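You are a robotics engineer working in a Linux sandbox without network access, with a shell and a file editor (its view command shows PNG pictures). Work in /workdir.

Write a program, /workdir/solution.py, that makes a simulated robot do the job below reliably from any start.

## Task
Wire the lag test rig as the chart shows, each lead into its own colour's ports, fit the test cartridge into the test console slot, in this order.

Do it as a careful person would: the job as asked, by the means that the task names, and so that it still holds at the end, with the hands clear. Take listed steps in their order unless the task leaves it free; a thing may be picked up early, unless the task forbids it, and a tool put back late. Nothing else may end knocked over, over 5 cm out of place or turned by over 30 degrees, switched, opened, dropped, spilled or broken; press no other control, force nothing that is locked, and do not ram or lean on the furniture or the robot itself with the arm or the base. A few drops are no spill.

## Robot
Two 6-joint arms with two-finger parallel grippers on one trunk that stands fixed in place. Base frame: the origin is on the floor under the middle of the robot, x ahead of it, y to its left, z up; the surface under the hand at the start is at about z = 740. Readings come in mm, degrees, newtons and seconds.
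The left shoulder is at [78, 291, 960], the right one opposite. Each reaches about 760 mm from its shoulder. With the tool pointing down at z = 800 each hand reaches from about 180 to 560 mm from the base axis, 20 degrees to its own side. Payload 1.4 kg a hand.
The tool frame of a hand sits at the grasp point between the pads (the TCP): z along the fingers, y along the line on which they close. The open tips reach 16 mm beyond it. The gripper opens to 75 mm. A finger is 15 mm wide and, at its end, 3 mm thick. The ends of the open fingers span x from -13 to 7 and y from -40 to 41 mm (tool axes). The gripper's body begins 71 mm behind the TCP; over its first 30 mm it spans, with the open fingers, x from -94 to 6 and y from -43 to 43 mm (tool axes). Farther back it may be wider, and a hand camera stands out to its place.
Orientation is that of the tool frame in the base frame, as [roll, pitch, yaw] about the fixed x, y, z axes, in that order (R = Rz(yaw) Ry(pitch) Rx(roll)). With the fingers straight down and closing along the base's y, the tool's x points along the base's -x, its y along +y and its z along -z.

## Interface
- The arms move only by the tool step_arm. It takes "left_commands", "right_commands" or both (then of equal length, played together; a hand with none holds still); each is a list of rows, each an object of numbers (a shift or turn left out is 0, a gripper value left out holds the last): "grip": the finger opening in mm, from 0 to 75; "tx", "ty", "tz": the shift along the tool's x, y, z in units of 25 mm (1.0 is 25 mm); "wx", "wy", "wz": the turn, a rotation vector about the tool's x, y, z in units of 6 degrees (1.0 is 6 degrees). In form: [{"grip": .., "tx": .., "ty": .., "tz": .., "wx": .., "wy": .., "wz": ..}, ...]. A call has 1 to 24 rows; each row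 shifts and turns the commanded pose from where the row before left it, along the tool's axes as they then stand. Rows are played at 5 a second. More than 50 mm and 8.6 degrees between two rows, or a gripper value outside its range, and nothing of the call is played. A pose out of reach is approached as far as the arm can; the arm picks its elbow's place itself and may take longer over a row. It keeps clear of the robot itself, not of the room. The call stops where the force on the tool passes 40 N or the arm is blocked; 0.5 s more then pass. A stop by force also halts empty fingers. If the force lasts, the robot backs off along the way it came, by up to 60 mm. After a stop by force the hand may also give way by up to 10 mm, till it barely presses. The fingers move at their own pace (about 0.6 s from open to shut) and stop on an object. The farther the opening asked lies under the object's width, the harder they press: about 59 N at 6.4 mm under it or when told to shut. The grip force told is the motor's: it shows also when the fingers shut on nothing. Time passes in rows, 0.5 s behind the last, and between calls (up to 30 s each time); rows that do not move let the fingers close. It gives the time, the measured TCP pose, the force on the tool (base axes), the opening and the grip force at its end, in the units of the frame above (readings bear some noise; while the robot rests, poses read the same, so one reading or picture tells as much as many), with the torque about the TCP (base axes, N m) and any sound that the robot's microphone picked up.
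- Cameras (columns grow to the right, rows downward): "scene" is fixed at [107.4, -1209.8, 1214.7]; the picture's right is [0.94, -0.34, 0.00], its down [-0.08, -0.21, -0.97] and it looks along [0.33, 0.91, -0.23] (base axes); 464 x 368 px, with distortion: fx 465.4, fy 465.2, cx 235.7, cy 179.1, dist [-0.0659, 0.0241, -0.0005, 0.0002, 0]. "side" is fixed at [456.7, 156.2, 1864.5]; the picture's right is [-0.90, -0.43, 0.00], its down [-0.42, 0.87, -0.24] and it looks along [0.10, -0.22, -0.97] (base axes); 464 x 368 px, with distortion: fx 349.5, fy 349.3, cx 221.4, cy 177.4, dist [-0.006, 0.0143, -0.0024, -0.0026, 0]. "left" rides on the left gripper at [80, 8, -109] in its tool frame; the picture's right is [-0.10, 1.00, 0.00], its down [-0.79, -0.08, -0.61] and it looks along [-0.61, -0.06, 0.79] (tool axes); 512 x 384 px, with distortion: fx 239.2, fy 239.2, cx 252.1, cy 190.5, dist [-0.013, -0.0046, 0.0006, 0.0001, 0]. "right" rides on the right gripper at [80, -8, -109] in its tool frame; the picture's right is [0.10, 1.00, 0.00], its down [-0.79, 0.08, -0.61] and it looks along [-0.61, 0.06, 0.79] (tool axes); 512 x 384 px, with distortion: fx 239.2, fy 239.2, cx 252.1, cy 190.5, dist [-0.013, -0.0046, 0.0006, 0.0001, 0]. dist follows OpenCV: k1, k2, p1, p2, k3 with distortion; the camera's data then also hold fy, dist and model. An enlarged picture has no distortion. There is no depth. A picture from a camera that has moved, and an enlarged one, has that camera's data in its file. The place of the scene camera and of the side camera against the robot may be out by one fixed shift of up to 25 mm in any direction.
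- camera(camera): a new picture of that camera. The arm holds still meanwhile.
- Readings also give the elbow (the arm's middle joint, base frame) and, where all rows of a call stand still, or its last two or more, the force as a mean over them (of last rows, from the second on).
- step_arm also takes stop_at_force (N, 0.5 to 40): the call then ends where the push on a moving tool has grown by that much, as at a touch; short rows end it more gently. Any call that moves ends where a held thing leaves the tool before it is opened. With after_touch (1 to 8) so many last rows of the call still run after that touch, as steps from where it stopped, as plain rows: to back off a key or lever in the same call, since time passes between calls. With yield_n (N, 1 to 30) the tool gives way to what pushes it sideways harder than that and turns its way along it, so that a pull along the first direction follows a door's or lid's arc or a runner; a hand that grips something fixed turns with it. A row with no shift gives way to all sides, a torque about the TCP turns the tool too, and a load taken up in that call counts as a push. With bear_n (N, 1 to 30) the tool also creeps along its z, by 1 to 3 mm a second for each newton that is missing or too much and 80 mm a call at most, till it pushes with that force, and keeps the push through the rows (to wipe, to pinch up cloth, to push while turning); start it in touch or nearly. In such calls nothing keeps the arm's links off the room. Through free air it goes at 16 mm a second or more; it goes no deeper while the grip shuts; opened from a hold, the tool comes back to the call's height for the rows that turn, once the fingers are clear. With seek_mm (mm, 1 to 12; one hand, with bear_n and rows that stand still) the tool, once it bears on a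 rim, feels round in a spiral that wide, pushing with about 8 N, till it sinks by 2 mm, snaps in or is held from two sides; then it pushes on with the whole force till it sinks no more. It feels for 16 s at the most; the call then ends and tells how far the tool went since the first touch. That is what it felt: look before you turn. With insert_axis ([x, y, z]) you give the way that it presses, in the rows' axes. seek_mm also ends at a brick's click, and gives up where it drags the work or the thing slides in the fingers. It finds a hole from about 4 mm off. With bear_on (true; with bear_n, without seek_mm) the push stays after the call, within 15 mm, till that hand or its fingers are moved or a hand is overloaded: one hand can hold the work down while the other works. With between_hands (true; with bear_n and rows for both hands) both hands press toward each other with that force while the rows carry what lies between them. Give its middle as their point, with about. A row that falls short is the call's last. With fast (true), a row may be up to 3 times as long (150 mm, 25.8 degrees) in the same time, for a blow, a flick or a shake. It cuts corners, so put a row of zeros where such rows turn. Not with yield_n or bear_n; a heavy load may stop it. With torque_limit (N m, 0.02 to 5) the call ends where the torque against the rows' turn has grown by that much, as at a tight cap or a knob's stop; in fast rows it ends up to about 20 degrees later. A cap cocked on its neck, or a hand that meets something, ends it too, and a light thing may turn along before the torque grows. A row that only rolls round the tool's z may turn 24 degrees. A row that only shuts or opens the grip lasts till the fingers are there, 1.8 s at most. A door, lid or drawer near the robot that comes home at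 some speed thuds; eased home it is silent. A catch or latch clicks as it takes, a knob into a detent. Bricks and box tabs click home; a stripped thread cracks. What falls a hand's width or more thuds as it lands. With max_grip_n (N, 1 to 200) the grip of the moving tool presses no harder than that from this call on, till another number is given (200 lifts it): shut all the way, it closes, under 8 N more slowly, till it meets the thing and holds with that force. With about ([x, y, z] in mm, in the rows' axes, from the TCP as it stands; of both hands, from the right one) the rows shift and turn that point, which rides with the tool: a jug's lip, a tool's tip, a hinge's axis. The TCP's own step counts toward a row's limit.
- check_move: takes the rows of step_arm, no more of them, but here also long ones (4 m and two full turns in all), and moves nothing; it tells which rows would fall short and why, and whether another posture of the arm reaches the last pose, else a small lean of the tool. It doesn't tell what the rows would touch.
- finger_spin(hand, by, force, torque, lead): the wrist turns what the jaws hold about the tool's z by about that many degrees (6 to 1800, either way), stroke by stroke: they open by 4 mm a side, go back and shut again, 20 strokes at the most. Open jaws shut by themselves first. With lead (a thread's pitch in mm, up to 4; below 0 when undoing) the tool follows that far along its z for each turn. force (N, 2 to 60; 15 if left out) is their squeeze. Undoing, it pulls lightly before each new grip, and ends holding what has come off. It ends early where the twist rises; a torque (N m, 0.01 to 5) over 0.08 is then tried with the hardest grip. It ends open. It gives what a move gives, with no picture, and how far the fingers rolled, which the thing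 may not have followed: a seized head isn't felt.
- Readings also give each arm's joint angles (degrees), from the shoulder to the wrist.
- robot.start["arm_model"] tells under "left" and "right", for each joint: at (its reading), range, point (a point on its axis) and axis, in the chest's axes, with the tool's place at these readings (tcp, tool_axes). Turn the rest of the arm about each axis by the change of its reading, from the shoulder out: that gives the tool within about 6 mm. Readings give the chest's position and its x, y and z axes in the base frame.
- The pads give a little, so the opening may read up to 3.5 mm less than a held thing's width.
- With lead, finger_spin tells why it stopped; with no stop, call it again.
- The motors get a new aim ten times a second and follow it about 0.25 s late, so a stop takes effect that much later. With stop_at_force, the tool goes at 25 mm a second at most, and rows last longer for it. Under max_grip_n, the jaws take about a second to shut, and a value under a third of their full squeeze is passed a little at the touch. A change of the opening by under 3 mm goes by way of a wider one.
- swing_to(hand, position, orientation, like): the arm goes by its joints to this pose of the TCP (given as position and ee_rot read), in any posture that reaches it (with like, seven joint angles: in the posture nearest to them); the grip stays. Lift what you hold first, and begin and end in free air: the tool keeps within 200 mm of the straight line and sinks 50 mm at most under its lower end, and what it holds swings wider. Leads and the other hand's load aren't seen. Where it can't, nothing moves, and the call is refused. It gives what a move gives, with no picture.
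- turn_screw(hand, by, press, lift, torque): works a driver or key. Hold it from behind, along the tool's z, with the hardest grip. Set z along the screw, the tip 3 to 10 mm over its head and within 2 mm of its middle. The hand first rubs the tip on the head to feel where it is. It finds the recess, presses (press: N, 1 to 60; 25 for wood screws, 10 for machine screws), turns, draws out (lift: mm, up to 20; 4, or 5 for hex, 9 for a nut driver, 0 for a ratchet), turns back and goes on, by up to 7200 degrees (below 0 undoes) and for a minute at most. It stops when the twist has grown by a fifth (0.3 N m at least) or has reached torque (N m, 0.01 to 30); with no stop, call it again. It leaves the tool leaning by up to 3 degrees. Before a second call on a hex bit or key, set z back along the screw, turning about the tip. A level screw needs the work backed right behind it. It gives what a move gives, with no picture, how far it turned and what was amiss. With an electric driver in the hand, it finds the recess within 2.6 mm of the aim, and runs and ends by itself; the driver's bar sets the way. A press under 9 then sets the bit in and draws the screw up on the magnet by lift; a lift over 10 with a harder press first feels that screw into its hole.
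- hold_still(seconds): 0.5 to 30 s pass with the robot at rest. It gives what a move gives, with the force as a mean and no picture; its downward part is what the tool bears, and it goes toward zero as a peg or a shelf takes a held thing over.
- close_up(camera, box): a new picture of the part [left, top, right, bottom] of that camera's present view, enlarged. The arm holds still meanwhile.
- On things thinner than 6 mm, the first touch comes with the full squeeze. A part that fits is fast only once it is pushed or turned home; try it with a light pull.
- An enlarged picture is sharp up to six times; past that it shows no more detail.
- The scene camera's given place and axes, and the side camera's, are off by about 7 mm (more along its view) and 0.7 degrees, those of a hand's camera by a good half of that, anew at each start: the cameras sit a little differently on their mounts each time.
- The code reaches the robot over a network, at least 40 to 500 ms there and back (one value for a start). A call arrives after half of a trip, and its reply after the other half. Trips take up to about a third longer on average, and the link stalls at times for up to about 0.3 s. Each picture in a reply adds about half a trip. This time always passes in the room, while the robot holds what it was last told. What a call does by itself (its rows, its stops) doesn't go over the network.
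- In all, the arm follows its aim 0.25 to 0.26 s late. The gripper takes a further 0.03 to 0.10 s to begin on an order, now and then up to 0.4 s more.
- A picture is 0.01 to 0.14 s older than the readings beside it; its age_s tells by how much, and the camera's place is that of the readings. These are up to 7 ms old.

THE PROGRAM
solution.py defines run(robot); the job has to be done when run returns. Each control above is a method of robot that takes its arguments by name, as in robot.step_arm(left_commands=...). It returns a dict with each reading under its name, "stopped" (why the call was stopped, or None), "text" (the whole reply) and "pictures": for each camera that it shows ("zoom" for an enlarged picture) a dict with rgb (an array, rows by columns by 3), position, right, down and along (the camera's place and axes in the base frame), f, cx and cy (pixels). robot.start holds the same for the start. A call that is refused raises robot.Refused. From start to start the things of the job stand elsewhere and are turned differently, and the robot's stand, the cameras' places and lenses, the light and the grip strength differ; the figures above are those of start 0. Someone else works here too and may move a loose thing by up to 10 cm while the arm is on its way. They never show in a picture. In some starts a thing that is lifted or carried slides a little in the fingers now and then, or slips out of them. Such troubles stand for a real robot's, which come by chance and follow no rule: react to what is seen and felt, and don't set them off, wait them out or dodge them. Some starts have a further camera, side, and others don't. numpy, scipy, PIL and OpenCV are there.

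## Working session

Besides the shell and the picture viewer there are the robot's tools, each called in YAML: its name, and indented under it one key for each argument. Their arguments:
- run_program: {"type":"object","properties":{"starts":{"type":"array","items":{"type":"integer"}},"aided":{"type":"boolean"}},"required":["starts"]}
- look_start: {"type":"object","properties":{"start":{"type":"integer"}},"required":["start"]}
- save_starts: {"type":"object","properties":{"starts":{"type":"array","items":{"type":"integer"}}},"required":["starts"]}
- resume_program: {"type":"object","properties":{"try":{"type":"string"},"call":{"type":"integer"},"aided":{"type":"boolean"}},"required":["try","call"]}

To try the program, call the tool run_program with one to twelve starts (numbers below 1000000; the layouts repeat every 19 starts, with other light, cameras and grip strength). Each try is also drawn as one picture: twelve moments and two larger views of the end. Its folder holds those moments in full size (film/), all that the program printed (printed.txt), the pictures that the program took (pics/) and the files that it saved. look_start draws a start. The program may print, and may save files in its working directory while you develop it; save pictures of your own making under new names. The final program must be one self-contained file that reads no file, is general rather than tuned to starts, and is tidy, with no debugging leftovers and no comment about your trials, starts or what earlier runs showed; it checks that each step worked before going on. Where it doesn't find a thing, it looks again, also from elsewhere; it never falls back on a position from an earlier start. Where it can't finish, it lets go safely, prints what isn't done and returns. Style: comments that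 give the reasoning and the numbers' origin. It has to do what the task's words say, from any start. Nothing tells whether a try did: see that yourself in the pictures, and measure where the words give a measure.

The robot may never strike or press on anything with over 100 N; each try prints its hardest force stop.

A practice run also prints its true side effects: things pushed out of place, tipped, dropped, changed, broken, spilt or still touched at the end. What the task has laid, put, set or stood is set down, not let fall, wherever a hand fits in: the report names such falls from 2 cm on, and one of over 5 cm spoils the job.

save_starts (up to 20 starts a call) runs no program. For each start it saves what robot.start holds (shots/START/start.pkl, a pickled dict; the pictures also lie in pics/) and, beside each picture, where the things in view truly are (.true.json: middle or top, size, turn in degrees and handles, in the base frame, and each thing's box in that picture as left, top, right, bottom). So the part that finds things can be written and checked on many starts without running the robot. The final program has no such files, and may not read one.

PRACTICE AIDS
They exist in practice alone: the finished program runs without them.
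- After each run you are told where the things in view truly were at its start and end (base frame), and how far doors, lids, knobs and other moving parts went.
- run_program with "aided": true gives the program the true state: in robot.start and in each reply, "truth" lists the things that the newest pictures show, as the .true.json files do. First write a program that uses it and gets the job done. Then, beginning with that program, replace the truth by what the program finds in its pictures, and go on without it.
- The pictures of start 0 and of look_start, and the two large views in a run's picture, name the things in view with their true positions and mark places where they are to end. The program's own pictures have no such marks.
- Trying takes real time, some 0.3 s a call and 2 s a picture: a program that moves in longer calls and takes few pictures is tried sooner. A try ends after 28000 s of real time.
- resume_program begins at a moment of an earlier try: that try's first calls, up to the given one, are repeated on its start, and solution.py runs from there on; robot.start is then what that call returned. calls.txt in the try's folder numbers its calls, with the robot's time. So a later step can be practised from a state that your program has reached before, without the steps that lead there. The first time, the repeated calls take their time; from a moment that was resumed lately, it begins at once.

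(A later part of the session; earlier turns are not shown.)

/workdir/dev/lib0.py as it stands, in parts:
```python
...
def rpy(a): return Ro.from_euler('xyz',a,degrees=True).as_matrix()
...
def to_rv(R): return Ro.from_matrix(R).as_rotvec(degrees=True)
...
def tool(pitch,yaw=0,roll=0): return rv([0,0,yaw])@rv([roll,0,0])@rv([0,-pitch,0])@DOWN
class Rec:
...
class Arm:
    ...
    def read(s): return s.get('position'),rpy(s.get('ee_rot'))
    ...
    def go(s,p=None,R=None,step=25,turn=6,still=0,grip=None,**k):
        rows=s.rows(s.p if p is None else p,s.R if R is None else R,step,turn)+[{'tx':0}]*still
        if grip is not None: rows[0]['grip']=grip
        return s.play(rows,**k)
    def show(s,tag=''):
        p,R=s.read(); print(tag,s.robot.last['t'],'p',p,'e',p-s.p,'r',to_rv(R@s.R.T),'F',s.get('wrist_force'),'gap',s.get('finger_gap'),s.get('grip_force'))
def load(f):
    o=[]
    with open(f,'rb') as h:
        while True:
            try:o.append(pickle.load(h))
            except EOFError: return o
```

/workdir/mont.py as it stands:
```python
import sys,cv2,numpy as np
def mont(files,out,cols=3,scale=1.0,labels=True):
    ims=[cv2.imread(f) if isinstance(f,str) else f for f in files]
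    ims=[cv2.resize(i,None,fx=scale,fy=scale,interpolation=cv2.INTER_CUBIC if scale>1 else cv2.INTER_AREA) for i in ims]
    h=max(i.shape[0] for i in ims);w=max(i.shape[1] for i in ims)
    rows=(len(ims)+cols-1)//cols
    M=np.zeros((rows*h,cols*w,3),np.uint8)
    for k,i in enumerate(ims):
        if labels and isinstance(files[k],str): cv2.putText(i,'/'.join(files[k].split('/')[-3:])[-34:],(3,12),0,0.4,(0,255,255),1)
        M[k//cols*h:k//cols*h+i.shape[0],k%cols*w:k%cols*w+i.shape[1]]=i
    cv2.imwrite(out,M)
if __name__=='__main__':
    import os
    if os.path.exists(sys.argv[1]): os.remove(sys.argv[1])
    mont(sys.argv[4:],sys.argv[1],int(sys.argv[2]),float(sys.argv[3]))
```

run_program:
  starts: [0,8,11]
  aided: true

```text
start 0: the program ran to its end; ended at 129 s after 94 calls; force stops 0; side effects: none; picture: runs/004_start0/film.png
truly, at the start (base frame, mm): yellow lead middle [377.0, 153.0, 743.0]; yellow plug middle [491.0, 167.0, 746.0], turned -95.0 degrees; yellow plug middle [487.0, 121.0, 746.0], turned -95.0 degrees; white lead middle [371.0, 224.0, 743.0]; white plug middle [483.0, 251.0, 746.0], turned -88.0 degrees; white plug middle [484.0, 205.0, 746.0], turned -88.0 degrees; green lead middle [341.0, -64.0, 743.0]; green plug middle [452.0, -37.0, 746.0], turned -88.0 degrees; green plug middle [453.0, -83.0, 746.0], turned -88.0 degrees; blue lead middle [329.0, 40.0, 743.0]; blue plug middle [443.0, 50.0, 746.0], turned -96.0 degrees; blue plug middle [437.0, 5.0, 746.0], turned -96.0 degrees; red lead middle [289.0, -178.0, 743.0]; red plug middle [397.0, -139.0, 746.0], turned -82.0 degrees; red plug middle [403.0, -185.0, 746.0], turned -82.0 degrees; black lead middle [360.0, -364.0, 743.0]
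truly, at the end (base frame, mm): yellow lead middle [377.0, 153.0, 743.0]; yellow plug middle [491.0, 167.0, 746.0], turned -95.0 degrees; yellow plug middle [487.0, 121.0, 746.0], turned -95.0 degrees; white lead middle [371.0, 224.0, 743.0]; white plug middle [483.0, 251.0, 746.0], turned -88.0 degrees; white plug middle [484.0, 205.0, 746.0], turned -88.0 degrees; green lead middle [341.0, -64.0, 743.0]; green plug middle [452.0, -37.0, 746.0], turned -88.0 degrees; green plug middle [453.0, -83.0, 746.0], turned -88.0 degrees; blue lead middle [329.0, 40.0, 743.0]; blue plug middle [443.0, 50.0, 746.0], turned -96.0 degrees; blue plug middle [437.0, 5.0, 746.0], turned -96.0 degrees; red lead middle [289.0, -178.0, 743.0]; red plug middle [397.0, -139.0, 746.0], turned -82.0 degrees; red plug middle [403.0, -185.0, 746.0], turned -82.0 degrees; black lead middle [360.0, -364.0, 743.0]
0 p [ 427.7 -300.   804.1] e [4.58 0.   7.51] r [-0.62 -0.59 -0.7 ] F [1.2 1.8 2.7] gap 0.0 44.5
right 71.1 p [ 412.7 -283.2  821.2] e [ 1.12 -0.34 -2.66] r [0.38 0.87 0.8 ] F [ 5.4 -0.5  0.5] gap 0.0 44.3
right 73.5 p [ 450.9 -265.7  853.8] e [ -1.89   0.01 -11.77] r [0.2  1.22 0.71] F [ 1.4 -1.  -3.6] gap 0.0 44.3
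right 75.8 p [ 430.7 -251.6  803.3] e [-2.39 -3.03  3.42] r [ 0.81 -0.3   0.34] F [-6.2 -2.3  0.4] gap 0.0 43.7
right 78.8 p [ 428.7 -230.   838.9] e [ 0.53  1.43 -3.  ] r [-0.3   1.18 -0.49] F [ 5.2  1.8 -1.8] gap 0.0 45.1
right 80.9 p [ 466.1 -213.3  847.8] e [-2.23  0.99  4.07] r [ 0.37 -0.72  0.59] F [-8.2 -2.5  0. ] gap 0.0 44.0
right 83.9 p [ 406.  -199.2  836.2] e [-0.94 -2.06  2.24] r [ 0.74 -0.13  0.23] F [-7.2 -4.1  0.1] gap 0.0 43.9
right 86.7 p [ 462.8 -182.7  817.1] e [-7.86 -2.7   0.55] r [ 0.9   0.98 -0.53] F [-5.2 -3.5  2.3] gap 0.0 44.6
right 89.2 p [ 485.9 -166.4  830. ] e [-0.95 -3.54  3.85] r [ 0.25 -1.17 -1.09] F [-8.9 -3.2 -0.5] gap 0.0 44.4
right 92.2 p [ 462.6 -147.2  798.6] e [-3.42 -1.49 -8.3 ] r [-1.21  1.33  0.8 ] F [ 6.9  4.1 -1. ] gap 0.0 43.9
right 94.9 p [ 441.7 -126.2  875.6] e [ 6.59  2.37 -2.12] r [ 0.72 -0.49 -0.83] F [ 5.9  2.6 -0.3] gap 0.0 44.4
right 97.7 p [ 429.8 -111.7  829. ] e [ 1.99 -0.27  3.4 ] r [-0.01  0.45  0.59] F [3.3 0.1 1.5] gap 0.0 44.6
right 100.0 p [468.3 -95.6 826.9] e [ 0.05 -1.31  4.52] r [ 1.17 -0.54 -0.84] F [-6.9 -4.2  1. ] gap 0.0 44.6
right 102.8 p [452.3 -77.1 804.2] e [ 6.96  0.04 12.69] r [ 0.63 -1.39 -1.48] F [ 0.5 -0.9  3.3] gap 0.0 43.8
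right 104.9 p [467.2 -61.6 834.2] e [-0.14 -1.6   4.35] r [ 1.   -0.14  0.57] F [-9.1 -8.2 -0.2] gap 0.0 44.5
right 107.2 p [432.1 -45.9 872.6] e [ 4.78 -3.04 -7.31] r [-1.05 -0.24 -0.11] F [8.3 3.  0. ] gap 0.0 44.2
right 109.6 p [472.1 -27.2 850.3] e [-0.44 -1.49  3.57] r [0.93 0.19 0.56] F [-7.8 -7.4 -1.7] gap 0.0 44.6
right 112.5 p [447.5  -4.5 837.8] e [ 7.29  4.07 14.33] r [ 2.48 -1.43  0.54] F [1.5 0.1 1.7] gap 0.0 44.4
right 115.3 p [447.8   7.7 814. ] e [ -2.78  -0.87 -10.9 ] r [-1.15  1.01 -0.5 ] F [ 5.9  7.1 -1.8] gap 0.0 44.5
right 117.8 p [469.8  23.5 852. ] e [ 3.89 -2.21  7.84] r [ 1.27 -0.87 -1.19] F [-10.7 -11.4  -1.9] gap 0.0 44.1
right 120.2 p [405.   41.1 872.4] e [-1.77 -1.76 -4.26] r [-0.85  0.98  0.81] F [6.1 5.5 0.9] gap 0.0 43.6
right 122.7 p [455.   59.9 798.4] e [-0.04 -0.1   5.35] r [-0.37 -1.19  0.82] F [-10.6  -9.5   0.6] gap 0.0 44.5
dict_keys(['stopped', 'text', 'taken', 'truth', 'pictures']) 133.09570813179016

start 8: the program ran to its end; ended at 107 s after 94 calls; force stops 0; side effects: none; picture: runs/004_start8/film.png
truly, at the start (base frame, mm): yellow lead middle [370.0, 193.0, 743.0]; yellow plug middle [481.0, 219.0, 746.0], turned -88.0 degrees; yellow plug middle [482.0, 173.0, 746.0], turned -88.0 degrees; white lead middle [339.0, 310.0, 743.0]; white plug middle [447.0, 355.0, 746.0], turned -91.0 degrees; white plug middle [446.0, 309.0, 746.0], turned -91.0 degrees; green lead middle [330.0, 32.0, 743.0]; green plug middle [443.0, 19.0, 746.0], turned -108.0 degrees; green plug middle [429.0, -25.0, 746.0], turned -108.0 degrees; blue lead middle [384.0, 120.0, 743.0]; blue plug middle [497.0, 135.0, 746.0], turned -94.0 degrees; blue plug middle [494.0, 89.0, 746.0], turned -94.0 degrees; red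 lead middle [393.0, -138.0, 743.0]; red plug middle [479.0, -68.0, 746.0], turned -69.0 degrees; red plug middle [511.0, -116.0, 746.0], turned -66.0 degrees; black lead middle [399.0, -250.0, 743.0]
truly, at the end (base frame, mm): yellow lead middle [370.0, 193.0, 743.0]; yellow plug middle [481.0, 219.0, 746.0], turned -88.0 degrees; yellow plug middle [482.0, 173.0, 746.0], turned -88.0 degrees; white lead middle [339.0, 310.0, 743.0]; white plug middle [447.0, 355.0, 746.0], turned -91.0 degrees; white plug middle [446.0, 309.0, 746.0], turned -91.0 degrees; green lead middle [330.0, 32.0, 743.0]; green plug middle [443.0, 19.0, 746.0], turned -108.0 degrees; green plug middle [429.0, -25.0, 746.0], turned -108.0 degrees; blue lead middle [384.0, 120.0, 743.0]; blue plug middle [497.0, 135.0, 746.0], turned -94.0 degrees; blue plug middle [494.0, 89.0, 746.0], turned -94.0 degrees; red lead middle [393.0, -138.0, 743.0]; red plug middle [479.0, -68.0, 746.0], turned -69.0 degrees; red plug middle [511.0, -116.0, 746.0], turned -66.0 degrees; black lead middle [399.0, -250.0, 743.0]
0.0 40.4
right 57.4 p [ 424.5 -299.5  804.4] e [1.38 0.5  7.81] r [-0.62 -0.6  -0.6 ] F [0.1 1.9 2.7] gap 0.0 37.4
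right 59.0 p [ 410.  -284.6  820.5] e [-1.58 -1.74 -3.36] r [0.32 1.26 0.79] F [ 5.2 -1.  -0.6] gap 0.0 37.9
right 60.9 p [ 447.3 -268.   855. ] e [ -5.49  -2.29 -10.57] r [0.12 1.32 0.56] F [-0.7 -1.2 -3.9] gap 0.0 37.7
right 62.8 p [ 432.6 -250.5  803.5] e [-0.49 -1.93  3.62] r [ 0.35 -0.73  0.53] F [-5.2 -3.1 -0.2] gap 0.0 37.4
right 65.2 p [ 426.3 -228.7  837.4] e [-1.87  2.73 -4.5 ] r [-0.46  1.66 -0.45] F [ 6.2  2.  -0.5] gap 0.0 37.5
right 66.9 p [ 467.8 -213.5  848.1] e [-0.53  0.79  4.37] r [ 0.53 -1.2   0.75] F [-5.5 -2.1  0.4] gap 0.0 37.5
right 69.3 p [ 406.9 -199.8  836.2] e [-0.04 -2.66  2.24] r [ 0.58 -0.6   0.43] F [-6.  -3.7 -0.8] gap 0.0 37.5
right 71.6 p [ 465.3 -182.4  817.8] e [-5.36 -2.4   1.25] r [ 0.73  0.96 -0.83] F [-3.3 -2.6  0.5] gap 0.0 37.5
right 73.6 p [ 489.  -166.3  830.4] e [ 2.15 -3.44  4.25] r [ 0.04 -1.13 -1.26] F [-8.5 -3.   0.4] gap 0.0 37.5
right 76.1 p [ 462.5 -148.1  797.2] e [-3.52 -2.39 -9.7 ] r [-1.43  1.59  0.89] F [ 7.8  2.7 -2.3] gap 0.0 37.9
right 78.3 p [ 441.9 -128.6  873.8] e [ 6.79 -0.03 -3.92] r [ 0.7  -0.39 -1.23] F [ 6.4  1.3 -0.7] gap 0.0 37.8
right 80.6 p [ 429.2 -113.3  826.6] e [ 1.39 -1.87  1.  ] r [0.03 0.32 0.45] F [3.9 0.8 0.9] gap 0.0 38.0
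right 82.4 p [470.4 -95.8 826.9] e [ 2.15 -1.51  4.52] r [ 1.4  -0.87 -1.  ] F [-7.5 -4.4  0. ] gap 0.0 37.6
right 84.7 p [450.6 -80.2 802.3] e [ 5.26 -3.06 10.79] r [ 0.38 -0.84 -1.28] F [ 0.5 -0.9  4.4] gap 0.0 37.7
right 86.3 p [469.4 -59.2 838.7] e [2.06 0.8  8.85] r [ 1.27 -1.01  0.75] F [-7.2 -6.2 -1. ] gap 0.0 37.7
right 88.2 p [434.3 -46.  877.6] e [ 6.98 -3.14 -2.31] r [-0.66 -0.54  0.18] F [6.4 3.  0.7] gap 0.0 37.7
right 90.0 p [472.7 -26.5 851.9] e [ 0.16 -0.79  5.17] r [ 1.1  -0.39  0.56] F [-8.7 -6.7 -2.2] gap 0.0 37.9
right 92.5 p [447.8  -3.  837.3] e [ 7.59  5.57 13.83] r [ 2.22 -1.66  0.67] F [1.3 0.  2.6] gap 0.0 37.8
right 94.8 p [447.    7.7 811.8] e [ -3.58  -0.87 -13.1 ] r [-1.43  1.5  -0.54] F [ 6.   7.3 -1. ] gap 0.0 36.9
right 96.8 p [469.   26.6 852.8] e [3.09 0.89 8.64] r [ 1.6  -0.68 -1.16] F [-11.3 -10.7  -1.6] gap 0.0 37.9
right 98.7 p [406.7  40.5 871.7] e [-0.07 -2.36 -4.96] r [-0.99  1.15  0.77] F [4.9 5.  0.6] gap 0.0 37.6
right 100.7 p [454.8  61.7 802. ] e [-0.24  1.7   8.95] r [-0.02 -1.54  0.9 ] F [-9.9 -9.7  0.1] gap 0.0 37.5
dict_keys(['stopped', 'text', 'taken', 'truth', 'pictures']) 118.42755794525146

start 11: the program ran to its end; ended at 111 s after 94 calls; force stops 0; side effects: none; picture: runs/004_start11/film.png
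truly, at the start (base frame, mm): yellow lead middle [315.0, 249.0, 743.0]; yellow plug middle [426.0, 278.0, 746.0], turned -87.0 degrees; yellow plug middle [429.0, 232.0, 746.0], turned -87.0 degrees; white lead middle [400.0, 300.0, 743.0]; white plug middle [496.0, 306.0, 746.0], turned -74.0 degrees; white plug middle [508.0, 261.0, 746.0], turned -74.0 degrees; green lead middle [274.0, 85.0, 743.0]; green plug middle [388.0, 90.0, 746.0], turned -99.0 degrees; green plug middle [381.0, 44.0, 746.0], turned -99.0 degrees; blue lead middle [344.0, 152.0, 743.0]; blue plug middle [457.0, 175.0, 746.0], turned -90.0 degrees; blue plug middle [456.0, 129.0, 746.0], turned -90.0 degrees; red lead middle [383.0, -97.0, 743.0]; red plug middle [477.0, -32.0, 746.0], turned -67.0 degrees; red plug middle [495.0, -74.0, 746.0], turned -67.0 degrees; black lead middle [359.0, -290.0, 743.0]
truly, at the end (base frame, mm): yellow lead middle [315.0, 249.0, 743.0]; yellow plug middle [426.0, 278.0, 746.0], turned -87.0 degrees; yellow plug middle [429.0, 232.0, 746.0], turned -87.0 degrees; white lead middle [400.0, 300.0, 743.0]; white plug middle [496.0, 306.0, 746.0], turned -74.0 degrees; white plug middle [508.0, 261.0, 746.0], turned -74.0 degrees; green lead middle [274.0, 85.0, 743.0]; green plug middle [388.0, 90.0, 746.0], turned -99.0 degrees; green plug middle [381.0, 44.0, 746.0], turned -99.0 degrees; blue lead middle [344.0, 152.0, 743.0]; blue plug middle [457.0, 175.0, 746.0], turned -90.0 degrees; blue plug middle [456.0, 129.0, 746.0], turned -90.0 degrees; red lead middle [383.0, -97.0, 743.0]; red plug middle [477.0, -32.0, 746.0], turned -67.0 degrees; red plug middle [495.0, -74.0, 746.0], turned -67.0 degrees; black lead middle [359.0, -290.0,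 743.0]
9.4
right 59.9 p [ 425.6 -299.1  803.3] e [2.48 0.9  6.71] r [-0.37 -0.85 -0.34] F [0.4 2.  2.5] gap 0.0 39.3
right 61.6 p [ 409.4 -283.2  818.1] e [-2.18 -0.34 -5.76] r [0.43 1.18 0.83] F [ 6.4 -1.3 -0.4] gap 0.0 40.3
right 63.6 p [ 446.6 -267.   851.5] e [ -6.19  -1.29 -14.07] r [0.31 1.41 0.56] F [ 1.1 -0.8 -3.7] gap 0.0 38.6
right 65.5 p [ 432.6 -249.6  801.4] e [-0.49 -1.03  1.52] r [ 0.77 -0.49  0.44] F [-6.1 -2.3  0.3] gap 0.0 39.6
right 68.0 p [ 427.4 -229.9  836.2] e [-0.77  1.53 -5.7 ] r [-0.48  1.76 -0.55] F [ 6.9  3.1 -1.5] gap 0.0 39.3
right 69.8 p [ 469.  -214.8  849. ] e [ 0.67 -0.51  5.27] r [ 0.35 -1.13  0.63] F [-5.3 -3.1  0.5] gap 0.0 39.5
right 72.3 p [ 406.3 -197.7  837.5] e [-0.64 -0.56  3.54] r [ 0.64 -0.73  0.46] F [-5.1 -3.5  0.5] gap 0.0 38.9
right 74.6 p [ 464.2 -182.1  818. ] e [-6.46 -2.1   1.45] r [ 0.74  0.86 -0.93] F [-6.7 -3.7  1.1] gap 0.0 39.5
right 76.7 p [ 488.8 -164.7  832.3] e [ 1.95 -1.84  6.15] r [ 0.27 -1.48 -1.03] F [-7.5 -3.3 -0.4] gap 0.0 39.5
right 79.3 p [ 462.4 -146.7  797.4] e [-3.62 -0.99 -9.5 ] r [-1.34  1.57  0.83] F [ 7.   2.4 -2.2] gap 0.0 39.6
right 81.6 p [ 442.4 -126.5  872.7] e [ 7.29  2.07 -5.02] r [ 0.73  0.02 -1.29] F [ 5.9  2.3 -1. ] gap 0.0 39.2
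right 83.9 p [ 429.7 -112.6  827.2] e [ 1.89 -1.17  1.6 ] r [0.11 0.29 0.71] F [3.5 1.2 1.3] gap 0.0 39.8
right 85.9 p [469.7 -95.5 826.8] e [ 1.45 -1.21  4.42] r [ 1.66 -0.9  -0.86] F [-6.8 -4.9  0.3] gap 0.0 39.4
right 88.2 p [451.4 -78.7 804.5] e [ 6.06 -1.56 12.99] r [ 0.38 -1.06 -1.52] F [-1.  -1.2  2.9] gap 0.0 39.0
right 89.9 p [467.1 -62.3 836.1] e [-0.24 -2.3   6.25] r [ 1.11 -0.64  0.64] F [-7.4 -7.5  0.1] gap 0.0 39.4
right 91.9 p [432.  -43.  876.9] e [ 4.68 -0.14 -3.01] r [-0.54 -0.6   0.12] F [6.6 3.  0.2] gap 0.0 38.9
right 93.8 p [472.4 -28.  852.3] e [-0.14 -2.29  5.57] r [ 1.01 -0.42  0.42] F [-8. -8. -1.] gap 0.0 39.4
right 96.3 p [446.3  -5.  838.5] e [ 6.09  3.57 15.03] r [ 2.28 -1.48  0.36] F [-1.9 -3.3  2.1] gap 0.0 39.5
right 98.6 p [445.    8.3 811.1] e [ -5.58  -0.27 -13.8 ] r [-1.34  1.3  -0.39] F [ 5.8  6.9 -2.1] gap 0.0 39.5
right 100.8 p [468.8  25.5 853.8] e [ 2.89 -0.21  9.64] r [ 1.57 -0.89 -0.99] F [-5.8 -5.9  0.5] gap 0.0 39.7
right 102.7 p [405.1  41.5 868. ] e [-1.67 -1.36 -8.66] r [-0.83  1.3   0.85] F [6.8 6.5 0. ] gap 0.0 39.2
right 104.9 p [453.8  64.6 803. ] e [-1.24  4.6   9.95] r [ 0.24 -1.4   0.69] F [-9.3 -9.9 -0.8] gap 0.0 39.3
dict_keys(['stopped', 'text', 'taken', 'truth', 'pictures']) 117.06073045730591
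```

```bash
cd /workdir; ls runs; df -h . | tail -1
```

```text
002_start0
003_start0
004_start0
004_start11
004_start8
/dev/vda        252G  1.6G   80G   2% /
```

```bash
cd /workdir; cat > dev/kin.py <<'E'
import numpy as np
from lib0 import *
import cv2
def rod(v): return cv2.Rodrigues(np.asarray(v,float))[0]
class Kin:
    def __init__(s,start,side):
        m=start['arm_model'][side]; k=[0,1,3,4,5,6]; s.k=k
        c=np.array([0,0,960.])
        s.at=np.array(m['at'])[k]; s.pt=np.array(m['point'])[k]+c; s.ax=np.array(m['axis'])[k]; s.ax/=np.linalg.norm(s.ax,axis=1)[:,None]
        s.tcp=np.array(m['tcp'])+c; U,_,V=np.linalg.svd(np.array(m['tool_axes']).T); s.R=U@V; s.range=np.array(m['range'])[k]
    def fk(s,q,jac=False):
        R=np.eye(3);t=np.zeros(3);A=[];P=[]
        for i in range(6):
            A.append(R@s.ax[i]);P.append(R@s.pt[i]+t)
            r=rod(s.ax[i]*np.radians(q[i]-s.at[i]))
            t=t+R@(s.pt[i]-r@s.pt[i]);R=R@r
        p=R@s.tcp+t
        if not jac: return p,R@s.R
        A=np.array(A);P=np.array(P)
        return p,R@s.R,np.vstack([np.cross(A,p-P).T*np.pi/180,A.T]),A,P
    def ik(s,p,R,q):
        q=np.array(q,float)
        for i in range(30):
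            p1,R1,J,_,_=s.fk(q,True)
            e=np.r_[p-p1,to_rv(R@R1.T)]
            d=np.linalg.solve(J,e); q+=d*min(1,15/max(abs(d).max(),1e-9))
            if abs(d).max()<1e-4:break
        return q
E
cat > tmp/t.py <<'E'
import sys; sys.path.insert(0,'dev')
from kin import *
L=load('runs/004_start0/log.pkl'); st=L[0][2]
last=None
for side in ['left']:
  K=Kin(st,side); qp=None
  for n,k,r,tag in L[1:]:
    if n=='step_arm': last=r
    elif k['camera']==side:
        q=np.array(last[side+'_joint angles'])[K.k]
        p=np.array(last[side+'_position']);R=rpy(last[side+'_ee_rot'])
        qm=K.ik(p,R,q); qc=K.ik(*tag,q)
        J=K.fk(qm,True)[2]
        tau=J[:3].T@np.array(last[side+'_wrist_force'])*180/np.pi/1000+J[3:].T@np.array(last[side+'_wrist_torque'])
        pic=r['pictures'][side]
        if qp is not None: print(np.round(qc-qp).astype(int),'lag',qc-qm,'tau',tau,abs(qm-q).max().round(2),R.T@(pic['position']-p))
        qp=qc
print(r['text'], L[-3][2]['taken'])
E
python3 tmp/t.py; python3 mont.py tmp/a.png 3 1.0 $(ls runs/004_start8/pics/*t.png | sed -n '4p;12p;20p;27p;33p;40p')
```

```text
[  0  -7  12 -13  -9 -17] lag [-0.37 -1.19  0.68 -0.77 -0.75 -0.77] tau [ 0.52 -0.86 -2.53 -1.65 -0.26  0.22] 0.06 [  79.88    8.26 -109.56]
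[  4  10 -10   4  10  13] lag [ 0.26  1.02 -1.35  1.14  0.57  0.78] tau [-0.26  0.93  2.61  1.8   0.1  -0.29] 0.13 [  79.9     8.01 -109.51]
[  1  -4  12 -10 -10 -26] lag [ 0.42 -1.72  0.97 -0.8  -0.63 -0.59] tau [-0.1  -0.69 -2.72 -1.89  0.08  0.09] 0.07 [  80.22    8.01 -109.61]
[  8  12 -21  19  28  41] lag [ 0.28  1.31 -1.16  0.89  0.91  0.75] tau [-0.47  1.17  2.9   2.06  0.02 -0.35] 0.07 [  79.72    7.94 -109.33]
[  1  -4   3  -6 -12 -39] lag [ 0.51 -1.66  0.59 -0.52 -0.49 -0.52] tau [-0.3  -1.1  -2.98 -2.14  0.18  0.08] 0.08 [  80.09    8.22 -109.6 ]
[  3  -5  14 -11   8  33] lag [ 0.5  -1.63  0.83 -0.86  0.99  1.02] tau [ 0.15 -0.71 -2.82 -1.99 -0.07  0.09] 0.15 [  80.04    8.18 -109.53]
[ -6   5  -6  -5 -19 -16] lag [-0.39  0.96 -0.96 -1.06 -0.58 -0.51] tau [ 0.32  0.91  2.81  2.03 -0.1  -0.02] 0.05 [  79.76    8.01 -109.53]
[ 9 -5 -5 12 13 -8] lag [ 0.38 -1.69 -0.73  0.53  0.88 -0.74] tau [-0.45  1.69  1.33  0.27 -0.01  0.04] 0.07 [  79.83    8.32 -109.77]
[  2   2  19 -26  -1  -4] lag [ 0.64  0.94  0.78 -1.07 -0.24 -0.52] tau [-0.45 -1.23 -0.89 -0.18  0.26 -0.  ] 0.05 [  79.74    7.97 -109.64]
[ -4   9 -23  26  -5  33] lag [-0.5   1.16 -1.    0.72 -0.71  0.76] tau [ 0.66  0.55  2.82  2.27 -0.19 -0.31] 0.1 [  79.73    7.57 -109.86]
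[ 13 -12  19 -10  20  12] lag [ 0.17 -0.98  0.65 -0.85  1.29  0.97] tau [ 0.69 -1.02 -2.66 -1.62 -0.22  0.15] 0.09 [  79.62    7.77 -109.28]
[ 0 17 -9 -3 -2 -8] lag [-0.14  1.34 -1.41 -0.92 -0.71 -0.78] tau [-0.91  0.81  2.72  1.96  0.38 -0.3 ] 0.06 [  80.01    7.97 -109.62]
[  2   3 -10  12   3   7] lag [ 0.19  1.23 -1.03  0.76  0.83  0.79] tau [-0.91  1.17  2.76  1.88  0.2  -0.36] 0.09 [  79.87    8.2  -109.49]
[  1 -14  20 -23  -6 -19] lag [ 0.44 -1.5   0.82 -1.18 -0.58 -0.7 ] tau [-0.34 -0.3  -2.21 -1.55  0.15  0.16] 0.09 [  79.74    8.52 -109.6 ]
[  5   8 -19  27  13  26] lag [ 0.44  1.82 -1.73  1.3   0.95  1.12] tau [-1.95  0.91  2.49  1.74  0.53 -0.39] 0.07 [  79.85    7.86 -109.55]
[ -6   6   0 -21 -15 -38] lag [-0.44  1.57 -1.41 -0.59 -0.59 -0.57] tau [ 0.    0.62  2.29  1.72  0.12 -0.06] 0.18 [  80.05    8.36 -109.43]
[  0  -4  -9  23 -12  14] lag [-0.22 -1.59 -1.26  1.16 -0.6   0.8 ] tau [ 0.06  1.45  0.62 -0.21  0.08 -0.08] 0.06 [  79.89    8.03 -109.79]
[ -3  12  -6 -13  -6 -20] lag [-0.56  1.33 -1.84 -0.33 -0.65 -0.91] tau [ 0.26  1.11  2.6   2.03 -0.06  0.  ] 0.06 [  80.04    8.16 -109.72]
[ 8  0  3  0 20 21] lag [ 0.38  1.15 -0.18  0.79  0.97  1.05] tau [-0.71  0.41  1.29  0.97  0.2  -0.17] 0.1 [  80.13    8.14 -109.79]
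[  2   6 -17  14   9  13] lag [ 0.42  1.83 -1.69  0.96  0.97  0.99] tau [-2.09  1.81  3.92  3.21  0.56 -0.55] 0.06 [  79.72    7.55 -109.43]
[ -3  -1  -3  10 -16  21] lag [-0.39  0.19 -0.38  1.17 -0.48  0.85] tau [ 0.35 -1.45 -2.28 -1.8  -0.05  0.25] 0.1 [  79.92    7.99 -109.64]
t: 129.0
left_position: [274.3, 160.0, 974.2]
left_ee_rot: [-178.5, 2.0, -175.0]
left_wrist_force: [1.8, -1.7, 0.2]
left_wrist_torque: [-0.02, -0.07, 0.08]
left_finger_gap: 0.0
left_grip_force: 44.9
left_joint angles: [27.7, 2.0, 0.0, 103.6, 71.9, 89.8, 32.7]
left_elbow: [86.1, 285.9, 1223.9]
right_position: [339.4, -308.4, 952.1]
right_ee_rot: [-179.5, 2.7, -178.6]
right_wrist_force: [6.8, 0.0, 2.4]
right_wrist_torque: [-0.05, -0.08, -0.02]
right_finger_gap: 0.0
right_grip_force: 43.6
right_joint angles: [-1.1, 9.0, 0.0, 100.8, 67.5, 90.4, -2.5]
right_elbow: [120.9, -301.0, 1221.2]
right joints allow a turn about the tool's z of: [130.0, -120.0]
chest position: [0.1, -0.1, 960.1]
chest axes: [[1.0, 0.0, 0.0], [0.0, 1.0, 0.0], [0.0, 0.0, 1.0]] 
```

View /workdir/tmp/a.png

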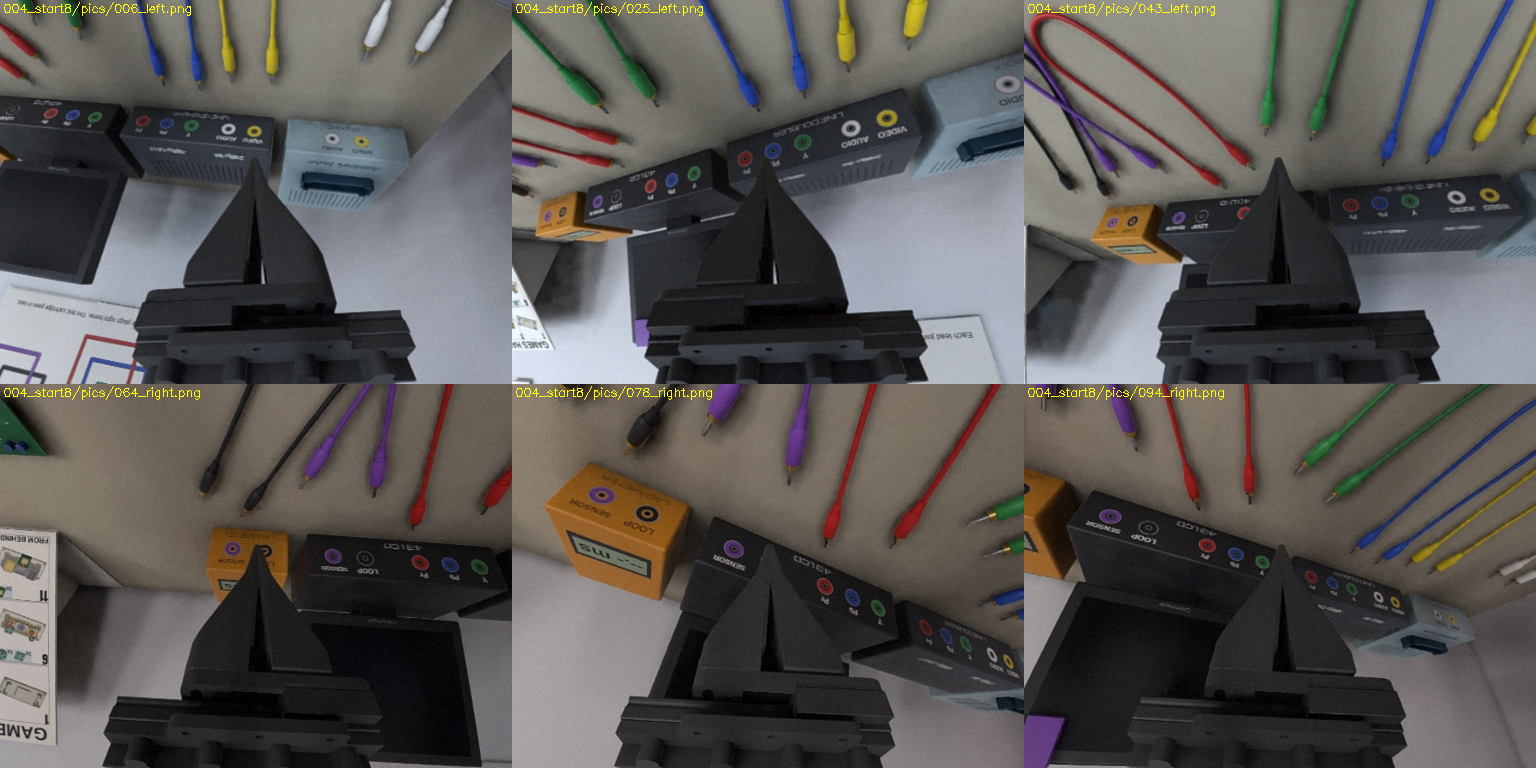

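```bash
cd /workdir; cat > dev/sfm.py <<'E'
import sys; sys.path.insert(0,'dev')
from kin import *
from scipy.optimize import least_squares
from scipy.sparse import lil_matrix
import scipy.sparse as sp, scipy.sparse.linalg as spl
run=sys.argv[1]
L=load(f'runs/{run}/log.pkl'); st=L[0][2]
V=[]
for n,k,r,tag in L[1:]:
    if n=='camera':
        side=k['camera']; pic=r['pictures'][side]
        V.append(dict(side=side,pic=pic,read=last,cmd=tag,C=np.array(pic['position']),R=np.array([pic['right'],pic['down'],pic['along']]).T))
    else: last=r
sift=cv2.SIFT_create(contrastThreshold=0.025)
for side in('left','right'):
    S=np.std([cv2.GaussianBlur(v['pic']['rgb'],(0,0),1).mean(2) for v in V if v['side']==side],0)
    mx=np.max([v['pic']['rgb'].mean(2) for v in V if v['side']==side],0)
    m=cv2.morphologyEx((mx<105).astype(np.uint8),cv2.MORPH_CLOSE,np.ones((15,15)));m[:150]=0
    m=1-cv2.dilate(m,np.ones((13,13)))
    for v in V:
        if v['side']!=side: continue
        p=v['pic'];g=cv2.cvtColor(p['rgb'],cv2.COLOR_RGB2GRAY)
        kp,d=sift.detectAndCompute(g,m)
        K=np.array([[p['f'],0,p['cx']],[0,p['fy'],p['cy']],[0,0,1]])
        v['uv']=np.array([k.pt for k in kp])-0.25
        v['x']=cv2.undistortPoints(v['uv'][:,None],K,p['dist'])[:,0]; d=np.sqrt(d/d.sum(1,keepdims=True));v['d']=d
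        v['sz']=np.array([k.size for k in kp])
        U,_,W=np.linalg.svd(v['R']);v['R']=U@W
def rays(v,i): 
    r=np.c_[v['x'][i],np.ones(len(i))]@v['Rt'].T; return r/np.linalg.norm(r,axis=1)[:,None]
for v in V: v['Rt']=v['R'].copy();v['Ct']=v['C'].copy()
M={}
for a in range(len(V)):
    for b in range(a):
        D=V[a]['d']@V[b]['d'].T; j=D.argmax(1); i=np.arange(len(j)); s=np.sort(D,1)
        ok=(D.argmax(0)[j]==i)&(np.sqrt(np.maximum(0,2-2*s[:,-1]))<0.8*np.sqrt(2-2*s[:,-2]))&(V[a]['sz']<12)
        M[a,b]=(i[ok],j[ok])
def tracks(tol):
    par={}
    def find(x):
        while par.setdefault(x,x)!=x: par[x]=par[par[x]];x=par[x]
        return x
    for (a,b),(i,j) in M.items():
        if len(i)<8: continue
        ra,rb=rays(V[a],i),rays(V[b],j);t=V[b]['Ct']-V[a]['Ct'];n=np.cross(t,ra);n/=np.linalg.norm(n,axis=1)[:,None]
        ok=abs((n*rb).sum(1))<tol
        if tol>0.02:
            if ok.sum()<15: continue
            E,mk=cv2.findEssentialMat(V[a]['x'][i[ok]],V[b]['x'][j[ok]],np.eye(3),cv2.RANSAC,0.999,0.8/239)
            ok[ok]=mk.ravel()>0
            if ok.sum()<12: continue
        for x,y in zip(i[ok],j[ok]): par[find((a,x))]=find((b,y))
    T={}
    for x in list(par):T.setdefault(find(x),[]).append(x)
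    out=[]
    for t in T.values():
        vs=[a for a,_ in t]; t=[x for x in t if vs.count(x[0])==1]
        while len(t)>=3:
            r=np.array([rays(V[a],[i])[0] for a,i in t]);C=np.array([V[a]['Ct'] for a,i in t])
            A=np.eye(3)-r[:,:,None]*r[:,None];X=np.linalg.solve(A.sum(0),np.einsum('nij,nj->i',A,C))
            d=((X-C)*r).sum(1);e=np.linalg.norm(np.einsum('nij,nj->ni',A,X-C),axis=1)/np.maximum(d,1)
            if e.max()<tol:
                if d.min()>60 and d.max()<1500: out.append((X,t))
                break
            t.pop(e.argmax())
    return out
def skew(v): 
    z=np.zeros(len(v));return np.array([[z,-v[:,2],v[:,1]],[v[:,2],z,-v[:,0]],[-v[:,1],v[:,0],z]]).transpose(2,0,1)
for tol in (0.12,0.015,0.006):
    T=tracks(tol);X=np.array([t[0] for t in T]);O=np.array([(k,a,i) for k,t in enumerate(T) for a,i in t[1]]);x=np.array([V[a]['x'][i] for k,a,i in O])
    n=len(V)
    for it in range(25):
        Rs=np.array([v['Rt'] for v in V]);Cs=np.array([v['Ct'] for v in V])
        D=X[O[:,0]]-Cs[O[:,1]];RT=Rs[O[:,1]].transpose(0,2,1);c=np.einsum('nij,nj->ni',RT,D)
        e=(c[:,:2]/c[:,2:]-x)*239
        P=np.zeros((len(O),2,3));P[:,0,0]=P[:,1,1]=1/c[:,2];P[:,:,2]=-c[:,:2]/c[:,2:]**2;P=239*P@RT
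        sc=max(0.5,20*0.7**it if tol>0.1 else 0.5);w=1/np.sqrt(1+(e**2).sum(1)/sc**2)/0.3
        Jb=np.concatenate([-P,P@skew(D),P],2)*w[:,None,None]
        col=np.concatenate([O[:,1:2]*6+np.arange(6),6*n+O[:,:1]*3+np.arange(3)],1)
        J=sp.csr_matrix((Jb.ravel(),(np.repeat(np.arange(2*len(O)),9),np.repeat(col[:,None],2,1).ravel())),shape=(2*len(O),6*n+3*len(X)))
        pw=np.r_[np.tile([1/8]*3+[1/0.2]*3,n),np.full(3*len(X),1e-2)]**2
        pe=np.r_[np.array([np.r_[v['Ct']-v['C'],np.radians(to_rv(v['Rt']@v['R'].T))] for v in V]).ravel(),np.zeros(3*len(X))]
        d=-spl.spsolve((J.T@J+sp.diags(pw)).tocsc(),J.T@(e*w[:,None]).ravel()+pw*pe)
        for k,v in enumerate(V): v['Ct']=v['Ct']+d[6*k:6*k+3];v['Rt']=rod(d[6*k+3:6*k+6])@v['Rt']
        X+=d[6*n:].reshape(-1,3)
    print(tol,len(X),len(O),np.median(np.linalg.norm(e,axis=1)))
for k,v in enumerate(V): v['n']=(O[:,1]==k).sum(); del v['d']
pickle.dump((V,X,O,x),open(f'tmp/sfm_{run}.pkl','wb'))
if len(sys.argv)>2:
  for v in V[::2]:
    s=v['side'];p=np.array(v['read'][s+'_position']);R=rpy(v['read'][s+'_ee_rot']);dR=v['Rt']@v['R'].T
    print(s,v['n'],'dTCP',v['Ct']+dR@(p-v['C'])-p,'dRot',to_rv(dR),'tool',R.T@to_rv(dR))
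E
time python3 dev/sfm.py 004_start0 v; python3 dev/sfm.py 004_start8; python3 dev/sfm.py 004_start11
```

```text
0.12 567 2981 0.2939589482797553
0.015 588 2950 0.2705932238044314
0.006 625 3208 0.25027478923192403
left 80 dTCP [4.99 9.72 6.03] dRot [ 1.86 -1.59  2.82] tool [-1.85 -2.34 -2.24]
left 92 dTCP [ 4.86 10.52  6.13] dRot [ 1.56 -1.76  3.38] tool [-2.15 -2.34 -2.62]
left 88 dTCP [4.83 9.35 5.82] dRot [ 1.4  -3.04  2.8 ] tool [-1.37 -2.92 -2.94]
left 106 dTCP [4.49 7.98 5.94] dRot [ 1.07 -2.43  3.19] tool [-1.85 -2.43 -2.8 ]
left 135 dTCP [4.16 5.02 5.67] dRot [ 0.66 -2.17  3.42] tool [-2.47 -1.61 -2.85]
left 104 dTCP [4.49 5.62 3.75] dRot [ 1.37 -2.17  3.  ] tool [-1.6  -2.74 -2.35]
left 74 dTCP [3.69 5.12 4.75] dRot [ 0.52 -3.25  2.89] tool [-1.38 -2.88 -2.99]
left 118 dTCP [3.19 4.21 5.84] dRot [-0.04 -2.57  3.42] tool [-1.97 -2.39 -2.96]
left 106 dTCP [1.08 0.94 4.95] dRot [-0.12 -2.45  3.08] tool [-2.11 -2.02 -2.65]
left 82 dTCP [1.84 0.72 1.67] dRot [ 0.81 -1.9   3.3 ] tool [-2.55 -1.65 -2.44]
left 118 dTCP [4.2  2.72 4.1 ] dRot [-0.17 -2.96  2.93] tool [-1.32 -2.64 -2.94]
right 33 dTCP [-0.37  1.07  2.75] dRot [-1.35  1.08  2.17] tool [ 0.36  1.47 -2.33]
right 28 dTCP [-2.17  0.81 -0.31] dRot [-1.37  0.04  1.72] tool [ 0.4  -0.14 -2.16]
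right 10 dTCP [4.9  0.04 1.15] dRot [-1.04  0.64  1.34] tool [ 0.02  0.99 -1.52]
right 37 dTCP [-2.74  3.58  0.87] dRot [-1.03 -0.33  1.95] tool [ 0.26 -0.6  -2.13]
right 40 dTCP [-0.79  4.38  0.38] dRot [-1.13 -0.46  1.77] tool [ 0.53 -0.36 -2.05]
right 59 dTCP [-0.07  3.54  0.78] dRot [-1.09 -0.45  1.57] tool [ 0.28 -0.24 -1.93]
right 36 dTCP [-2.07  5.78  0.3 ] dRot [-1.05 -0.36  1.7 ] tool [ 0.1  -0.51 -1.96]
right 63 dTCP [0.82 5.16 0.96] dRot [-0.75 -0.38  2.05] tool [ 0.19 -0.4  -2.17]
right 72 dTCP [-0.16  5.52  0.85] dRot [-0.82 -0.52  2.06] tool [ 0.15 -0.61 -2.19]
right 59 dTCP [-4.46  7.87 -0.86] dRot [-1.17 -0.84  1.82] tool [ 0.13 -0.54 -2.26]
right 46 dTCP [-1.12  6.54  0.44] dRot [-0.8  -0.85  1.95] tool [ 0.11 -0.62 -2.18]
0.12 662 3524 0.3445360434830421
0.015 717 3565 0.3121793440260644
0.006 752 3855 0.28290089294345483
0.12 621 3275 0.31029267233332686
0.015 613 3071 0.29559787330895526
0.006 681 3490 0.25847637923553207
real	0m18.898s
user	0m18.785s
sys	0m0.970s
```

```bash
cd /workdir; cat > dev/fitkin.py <<'E'
import sys; sys.path.insert(0,'dev')
from kin import *
import scipy.sparse as sp, scipy.sparse.linalg as spl
def skew(v): 
    z=np.zeros(len(v));return np.array([[z,-v[:,2],v[:,1]],[v[:,2],z,-v[:,0]],[-v[:,1],v[:,0],z]]).transpose(2,0,1)
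def fit(run,use,verbose=True):
    V,X,O,x=pickle.load(open(f'tmp/sfm_{run}.pkl','rb'))
    st=pickle.load(open(f'runs/{run}/log.pkl','rb'))[2]
    K={s:Kin(st,s) for s in('left','right')}
    NP=24
    for v in V:
        s=v['side'];k=K[s];q=np.array(v['read'][s+'_joint angles'])[k.k]
        p,R,J,A,P=k.fk(q,True);qc=k.ik(*v['cmd'],q)
        sg=np.clip((qc-q)/np.array([.25,.9,.6,.5,.5,.5]),-1,1)
        ms=[(1.5,(P[1]+P[2])/2,2),(1.0,(P[2]+P[3])/2,3),(0.45,P[4],4),(0.4,P[5],5),(0.7,p+R@[-40,0,-80],6)]
        g=np.array([sum(np.cross(c-P[i],[0,0,-m*9.81e-3])@A[i] for m,c,n in ms if i<n) for i in range(6)])
        Jc=np.vstack([np.cross(A,v['C']-P).T*np.pi/180,A.T*np.pi/180])
        T=np.zeros((6,6));T[:3,:3]=R;T[3:,3:]=R*np.pi/180;T[:3,3:]=np.cross(R.T,v['C']-p).T*np.pi/180
        B=np.zeros((6,2*NP));o=0 if s=='left' else NP
        B[:,o:o+NP]=np.hstack([T,Jc,Jc*sg,Jc*g]);v['B']=B;v['g']=g;v['sg']=sg
    sig=np.tile(np.r_[[5]*3,[4]*3,[2*use[0]]*6,[.5*use[1]]*6,np.array([0,.1,.1,.5,.5,.5])*use[2]]+1e-5,2)
    th=np.zeros(2*NP);B=np.array([v['B'] for v in V])
    for it in range(30):
        d=B@th
        Rs=np.array([rod(a[3:])@v['R'] for v,a in zip(V,d)]);Cs=np.array([v['C']+a[:3] for v,a in zip(V,d)])
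        D=X[O[:,0]]-Cs[O[:,1]];RT=Rs[O[:,1]].transpose(0,2,1);c=np.einsum('nij,nj->ni',RT,D)
        e=(c[:,:2]/c[:,2:]-x)*239
        P=np.zeros((len(O),2,3));P[:,0,0]=P[:,1,1]=1/c[:,2];P[:,:,2]=-c[:,:2]/c[:,2:]**2;P=239*P@RT
        sc=max(0.7,40*0.7**it);w=1/np.sqrt(1+(e**2).sum(1)/sc**2)/0.5
        J1=(np.concatenate([-P,P@skew(D)],2)@B[O[:,1]]*w[:,None,None]).reshape(-1,2*NP)
        col=O[:,:1]*3+np.arange(3)
        J2=sp.csr_matrix(((P*w[:,None,None]).ravel(),(np.repeat(np.arange(2*len(O)),3),np.repeat(col[:,None],2,1).ravel())),shape=(2*len(O),3*len(X)))
        J=sp.hstack([sp.csr_matrix(J1),J2]).tocsr()
        pw=np.r_[1/sig,np.full(3*len(X),1e-2)]**2
        dd=-spl.spsolve((J.T@J+sp.diags(pw)).tocsc(),J.T@(e*w[:,None]).ravel()+pw*np.r_[th,np.zeros(3*len(X))])
        th+=dd[:2*NP];X=X+dd[2*NP:].reshape(-1,3)
    print(run,use,'med',np.median(np.linalg.norm(e,axis=1)).round(3))
    if verbose: print(np.hstack(th.reshape(2,4,6)))
    for v,R,C in zip(V,Rs,Cs): v['Rm']=R;v['Cm']=C
    return V,X,O
if __name__=='__main__':
  for run in('004_start0','004_start8','004_start11'):
    for use in((0,0,0),(1,0,0),(1,0,1),(1,1,0)): fit(run,use,False)
    pickle.dump(fit(run,(1,1,1)),open(f'tmp/fit_{run}.pkl','wb'))
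E
time python3 dev/fitkin.py
```

```text
004_start0 (0, 0, 0) med 1.425
004_start0 (1, 0, 0) med 0.626
004_start0 (1, 0, 1) med 0.552
004_start0 (1, 1, 0) med 0.384
004_start0 (1, 1, 1) med 0.376
[[-5.44 -1.56  1.87 -0.14 -0.39 -2.17  0.81 -2.46 -1.55  0.02 -0.03 -1.01]
 [ 1.3   0.26 -0.06 -1.85  2.47  0.73  0.07  0.19  1.51 -1.66  1.21 -0.55]
 [-0.17 -0.06 -0.03 -0.03 -0.09 -0.1  -0.16 -0.07 -0.03  0.02 -0.05 -0.04]
 [ 0.    0.03  0.01  0.29  0.56  0.17  0.    0.03 -0.13  0.25  0.81  0.12]]
004_start8 (0, 0, 0) med 1.564
004_start8 (1, 0, 0) med 0.668
004_start8 (1, 0, 1) med 0.663
004_start8 (1, 1, 0) med 0.478
004_start8 (1, 1, 1) med 0.457
[[-5.35 -1.79  6.55  0.37 -0.28 -0.84 -2.56 -4.21  3.78 -0.08 -0.34 -1.7 ]
 [ 1.4   0.48  0.38 -2.58 -0.8   0.43 -2.2   1.24 -0.28  1.12 -1.09 -0.94]
 [-0.16 -0.07 -0.03 -0.01 -0.09 -0.09 -0.2  -0.06  0.01 -0.07 -0.09 -0.08]
 [ 0.    0.01 -0.05  0.32  1.48  0.13  0.    0.01  0.07  0.12  0.67 -0.16]]
004_start11 (0, 0, 0) med 0.928
004_start11 (1, 0, 0) med 0.648
004_start11 (1, 0, 1) med 0.62
004_start11 (1, 1, 0) med 0.399
004_start11 (1, 1, 1) med 0.369
[[ 3.53  0.98 -0.82  0.39  0.6   0.45 -3.57  3.33  0.2   0.04 -0.5   1.29]
 [ 0.18  0.6  -0.05  0.18  0.45 -0.23 -0.02  0.31  0.84 -0.85  0.2   0.73]
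 [-0.18 -0.08 -0.04 -0.05 -0.11 -0.12 -0.2  -0.08 -0.03 -0.02 -0.1  -0.05]
 [ 0.    0.01  0.07  0.16  1.11  0.    0.    0.05 -0.04  0.16  0.97  0.05]]
real	0m23.602s
user	0m21.814s
sys	0m1.692s
```

```bash
cd /workdir
cat > solution.py <<'E'
import sys; sys.path.insert(0,'/workdir/dev')
from lib0 import *
def proj(pic,X):
    d=np.array(X)-pic['position']; return np.array([pic['cx']+pic['f']*(d@pic['right'])/(d@pic['along']),pic['cy']+pic['f']*(d@pic['down'])/(d@pic['along'])])
def box(c,z,w=512,h=384): return [int(v) for v in (c[0]-w/2/z,c[1]-h/2/z,c[0]+w/2/z,c[1]+h/2/z)]
def run(robot):
    robot=Rec(robot); a=Arm(robot,'left'); b=Arm(robot,'right'); sc=robot.start['pictures']['scene']
    b.go([330,-480,950],tool(0,-18),grip=12,still=3)
    robot.close_up(camera='scene',box=box(proj(sc,b.read()[0]+[15,0,55]),2.6,464,368))
    b.go([330,-480,950],tool(0,72),grip=12,still=3)
    robot.close_up(camera='scene',box=box(proj(sc,b.read()[0]+[0,0,55]),2.6,464,368))
    robot.close_up(camera='scene',box=box(proj(sc,b.read()[0]+[0,0,10]),6,464,368))
    a.go([490,130,800],tool(35),grip=75,still=3)
    robot.close_up(camera='left',box=box([256,175],3))
    robot.close_up(camera='left',box=box([256,185],6))
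    a.go([470,167,790],tool(10),grip=30,still=3)
    robot.close_up(camera='left',box=box([256,140],4))
    a.go([450,167,900],tool(10),grip=75,still=3)
    a.go([600,270,870],tool(10),grip=75,still=3); a.show()
    robot.close_up(camera='left',box=box([256,140],2.5))
    a.go([420,290,900],tool(10,40),grip=75,still=3); a.show()
    robot.close_up(camera='left',box=box([256,100],2))
    a.go([430,340,880],tool(10,-20),grip=75,still=3); a.show()
    robot.close_up(camera='left',box=box([256,100],2))
E
```

```text
(no output)
```

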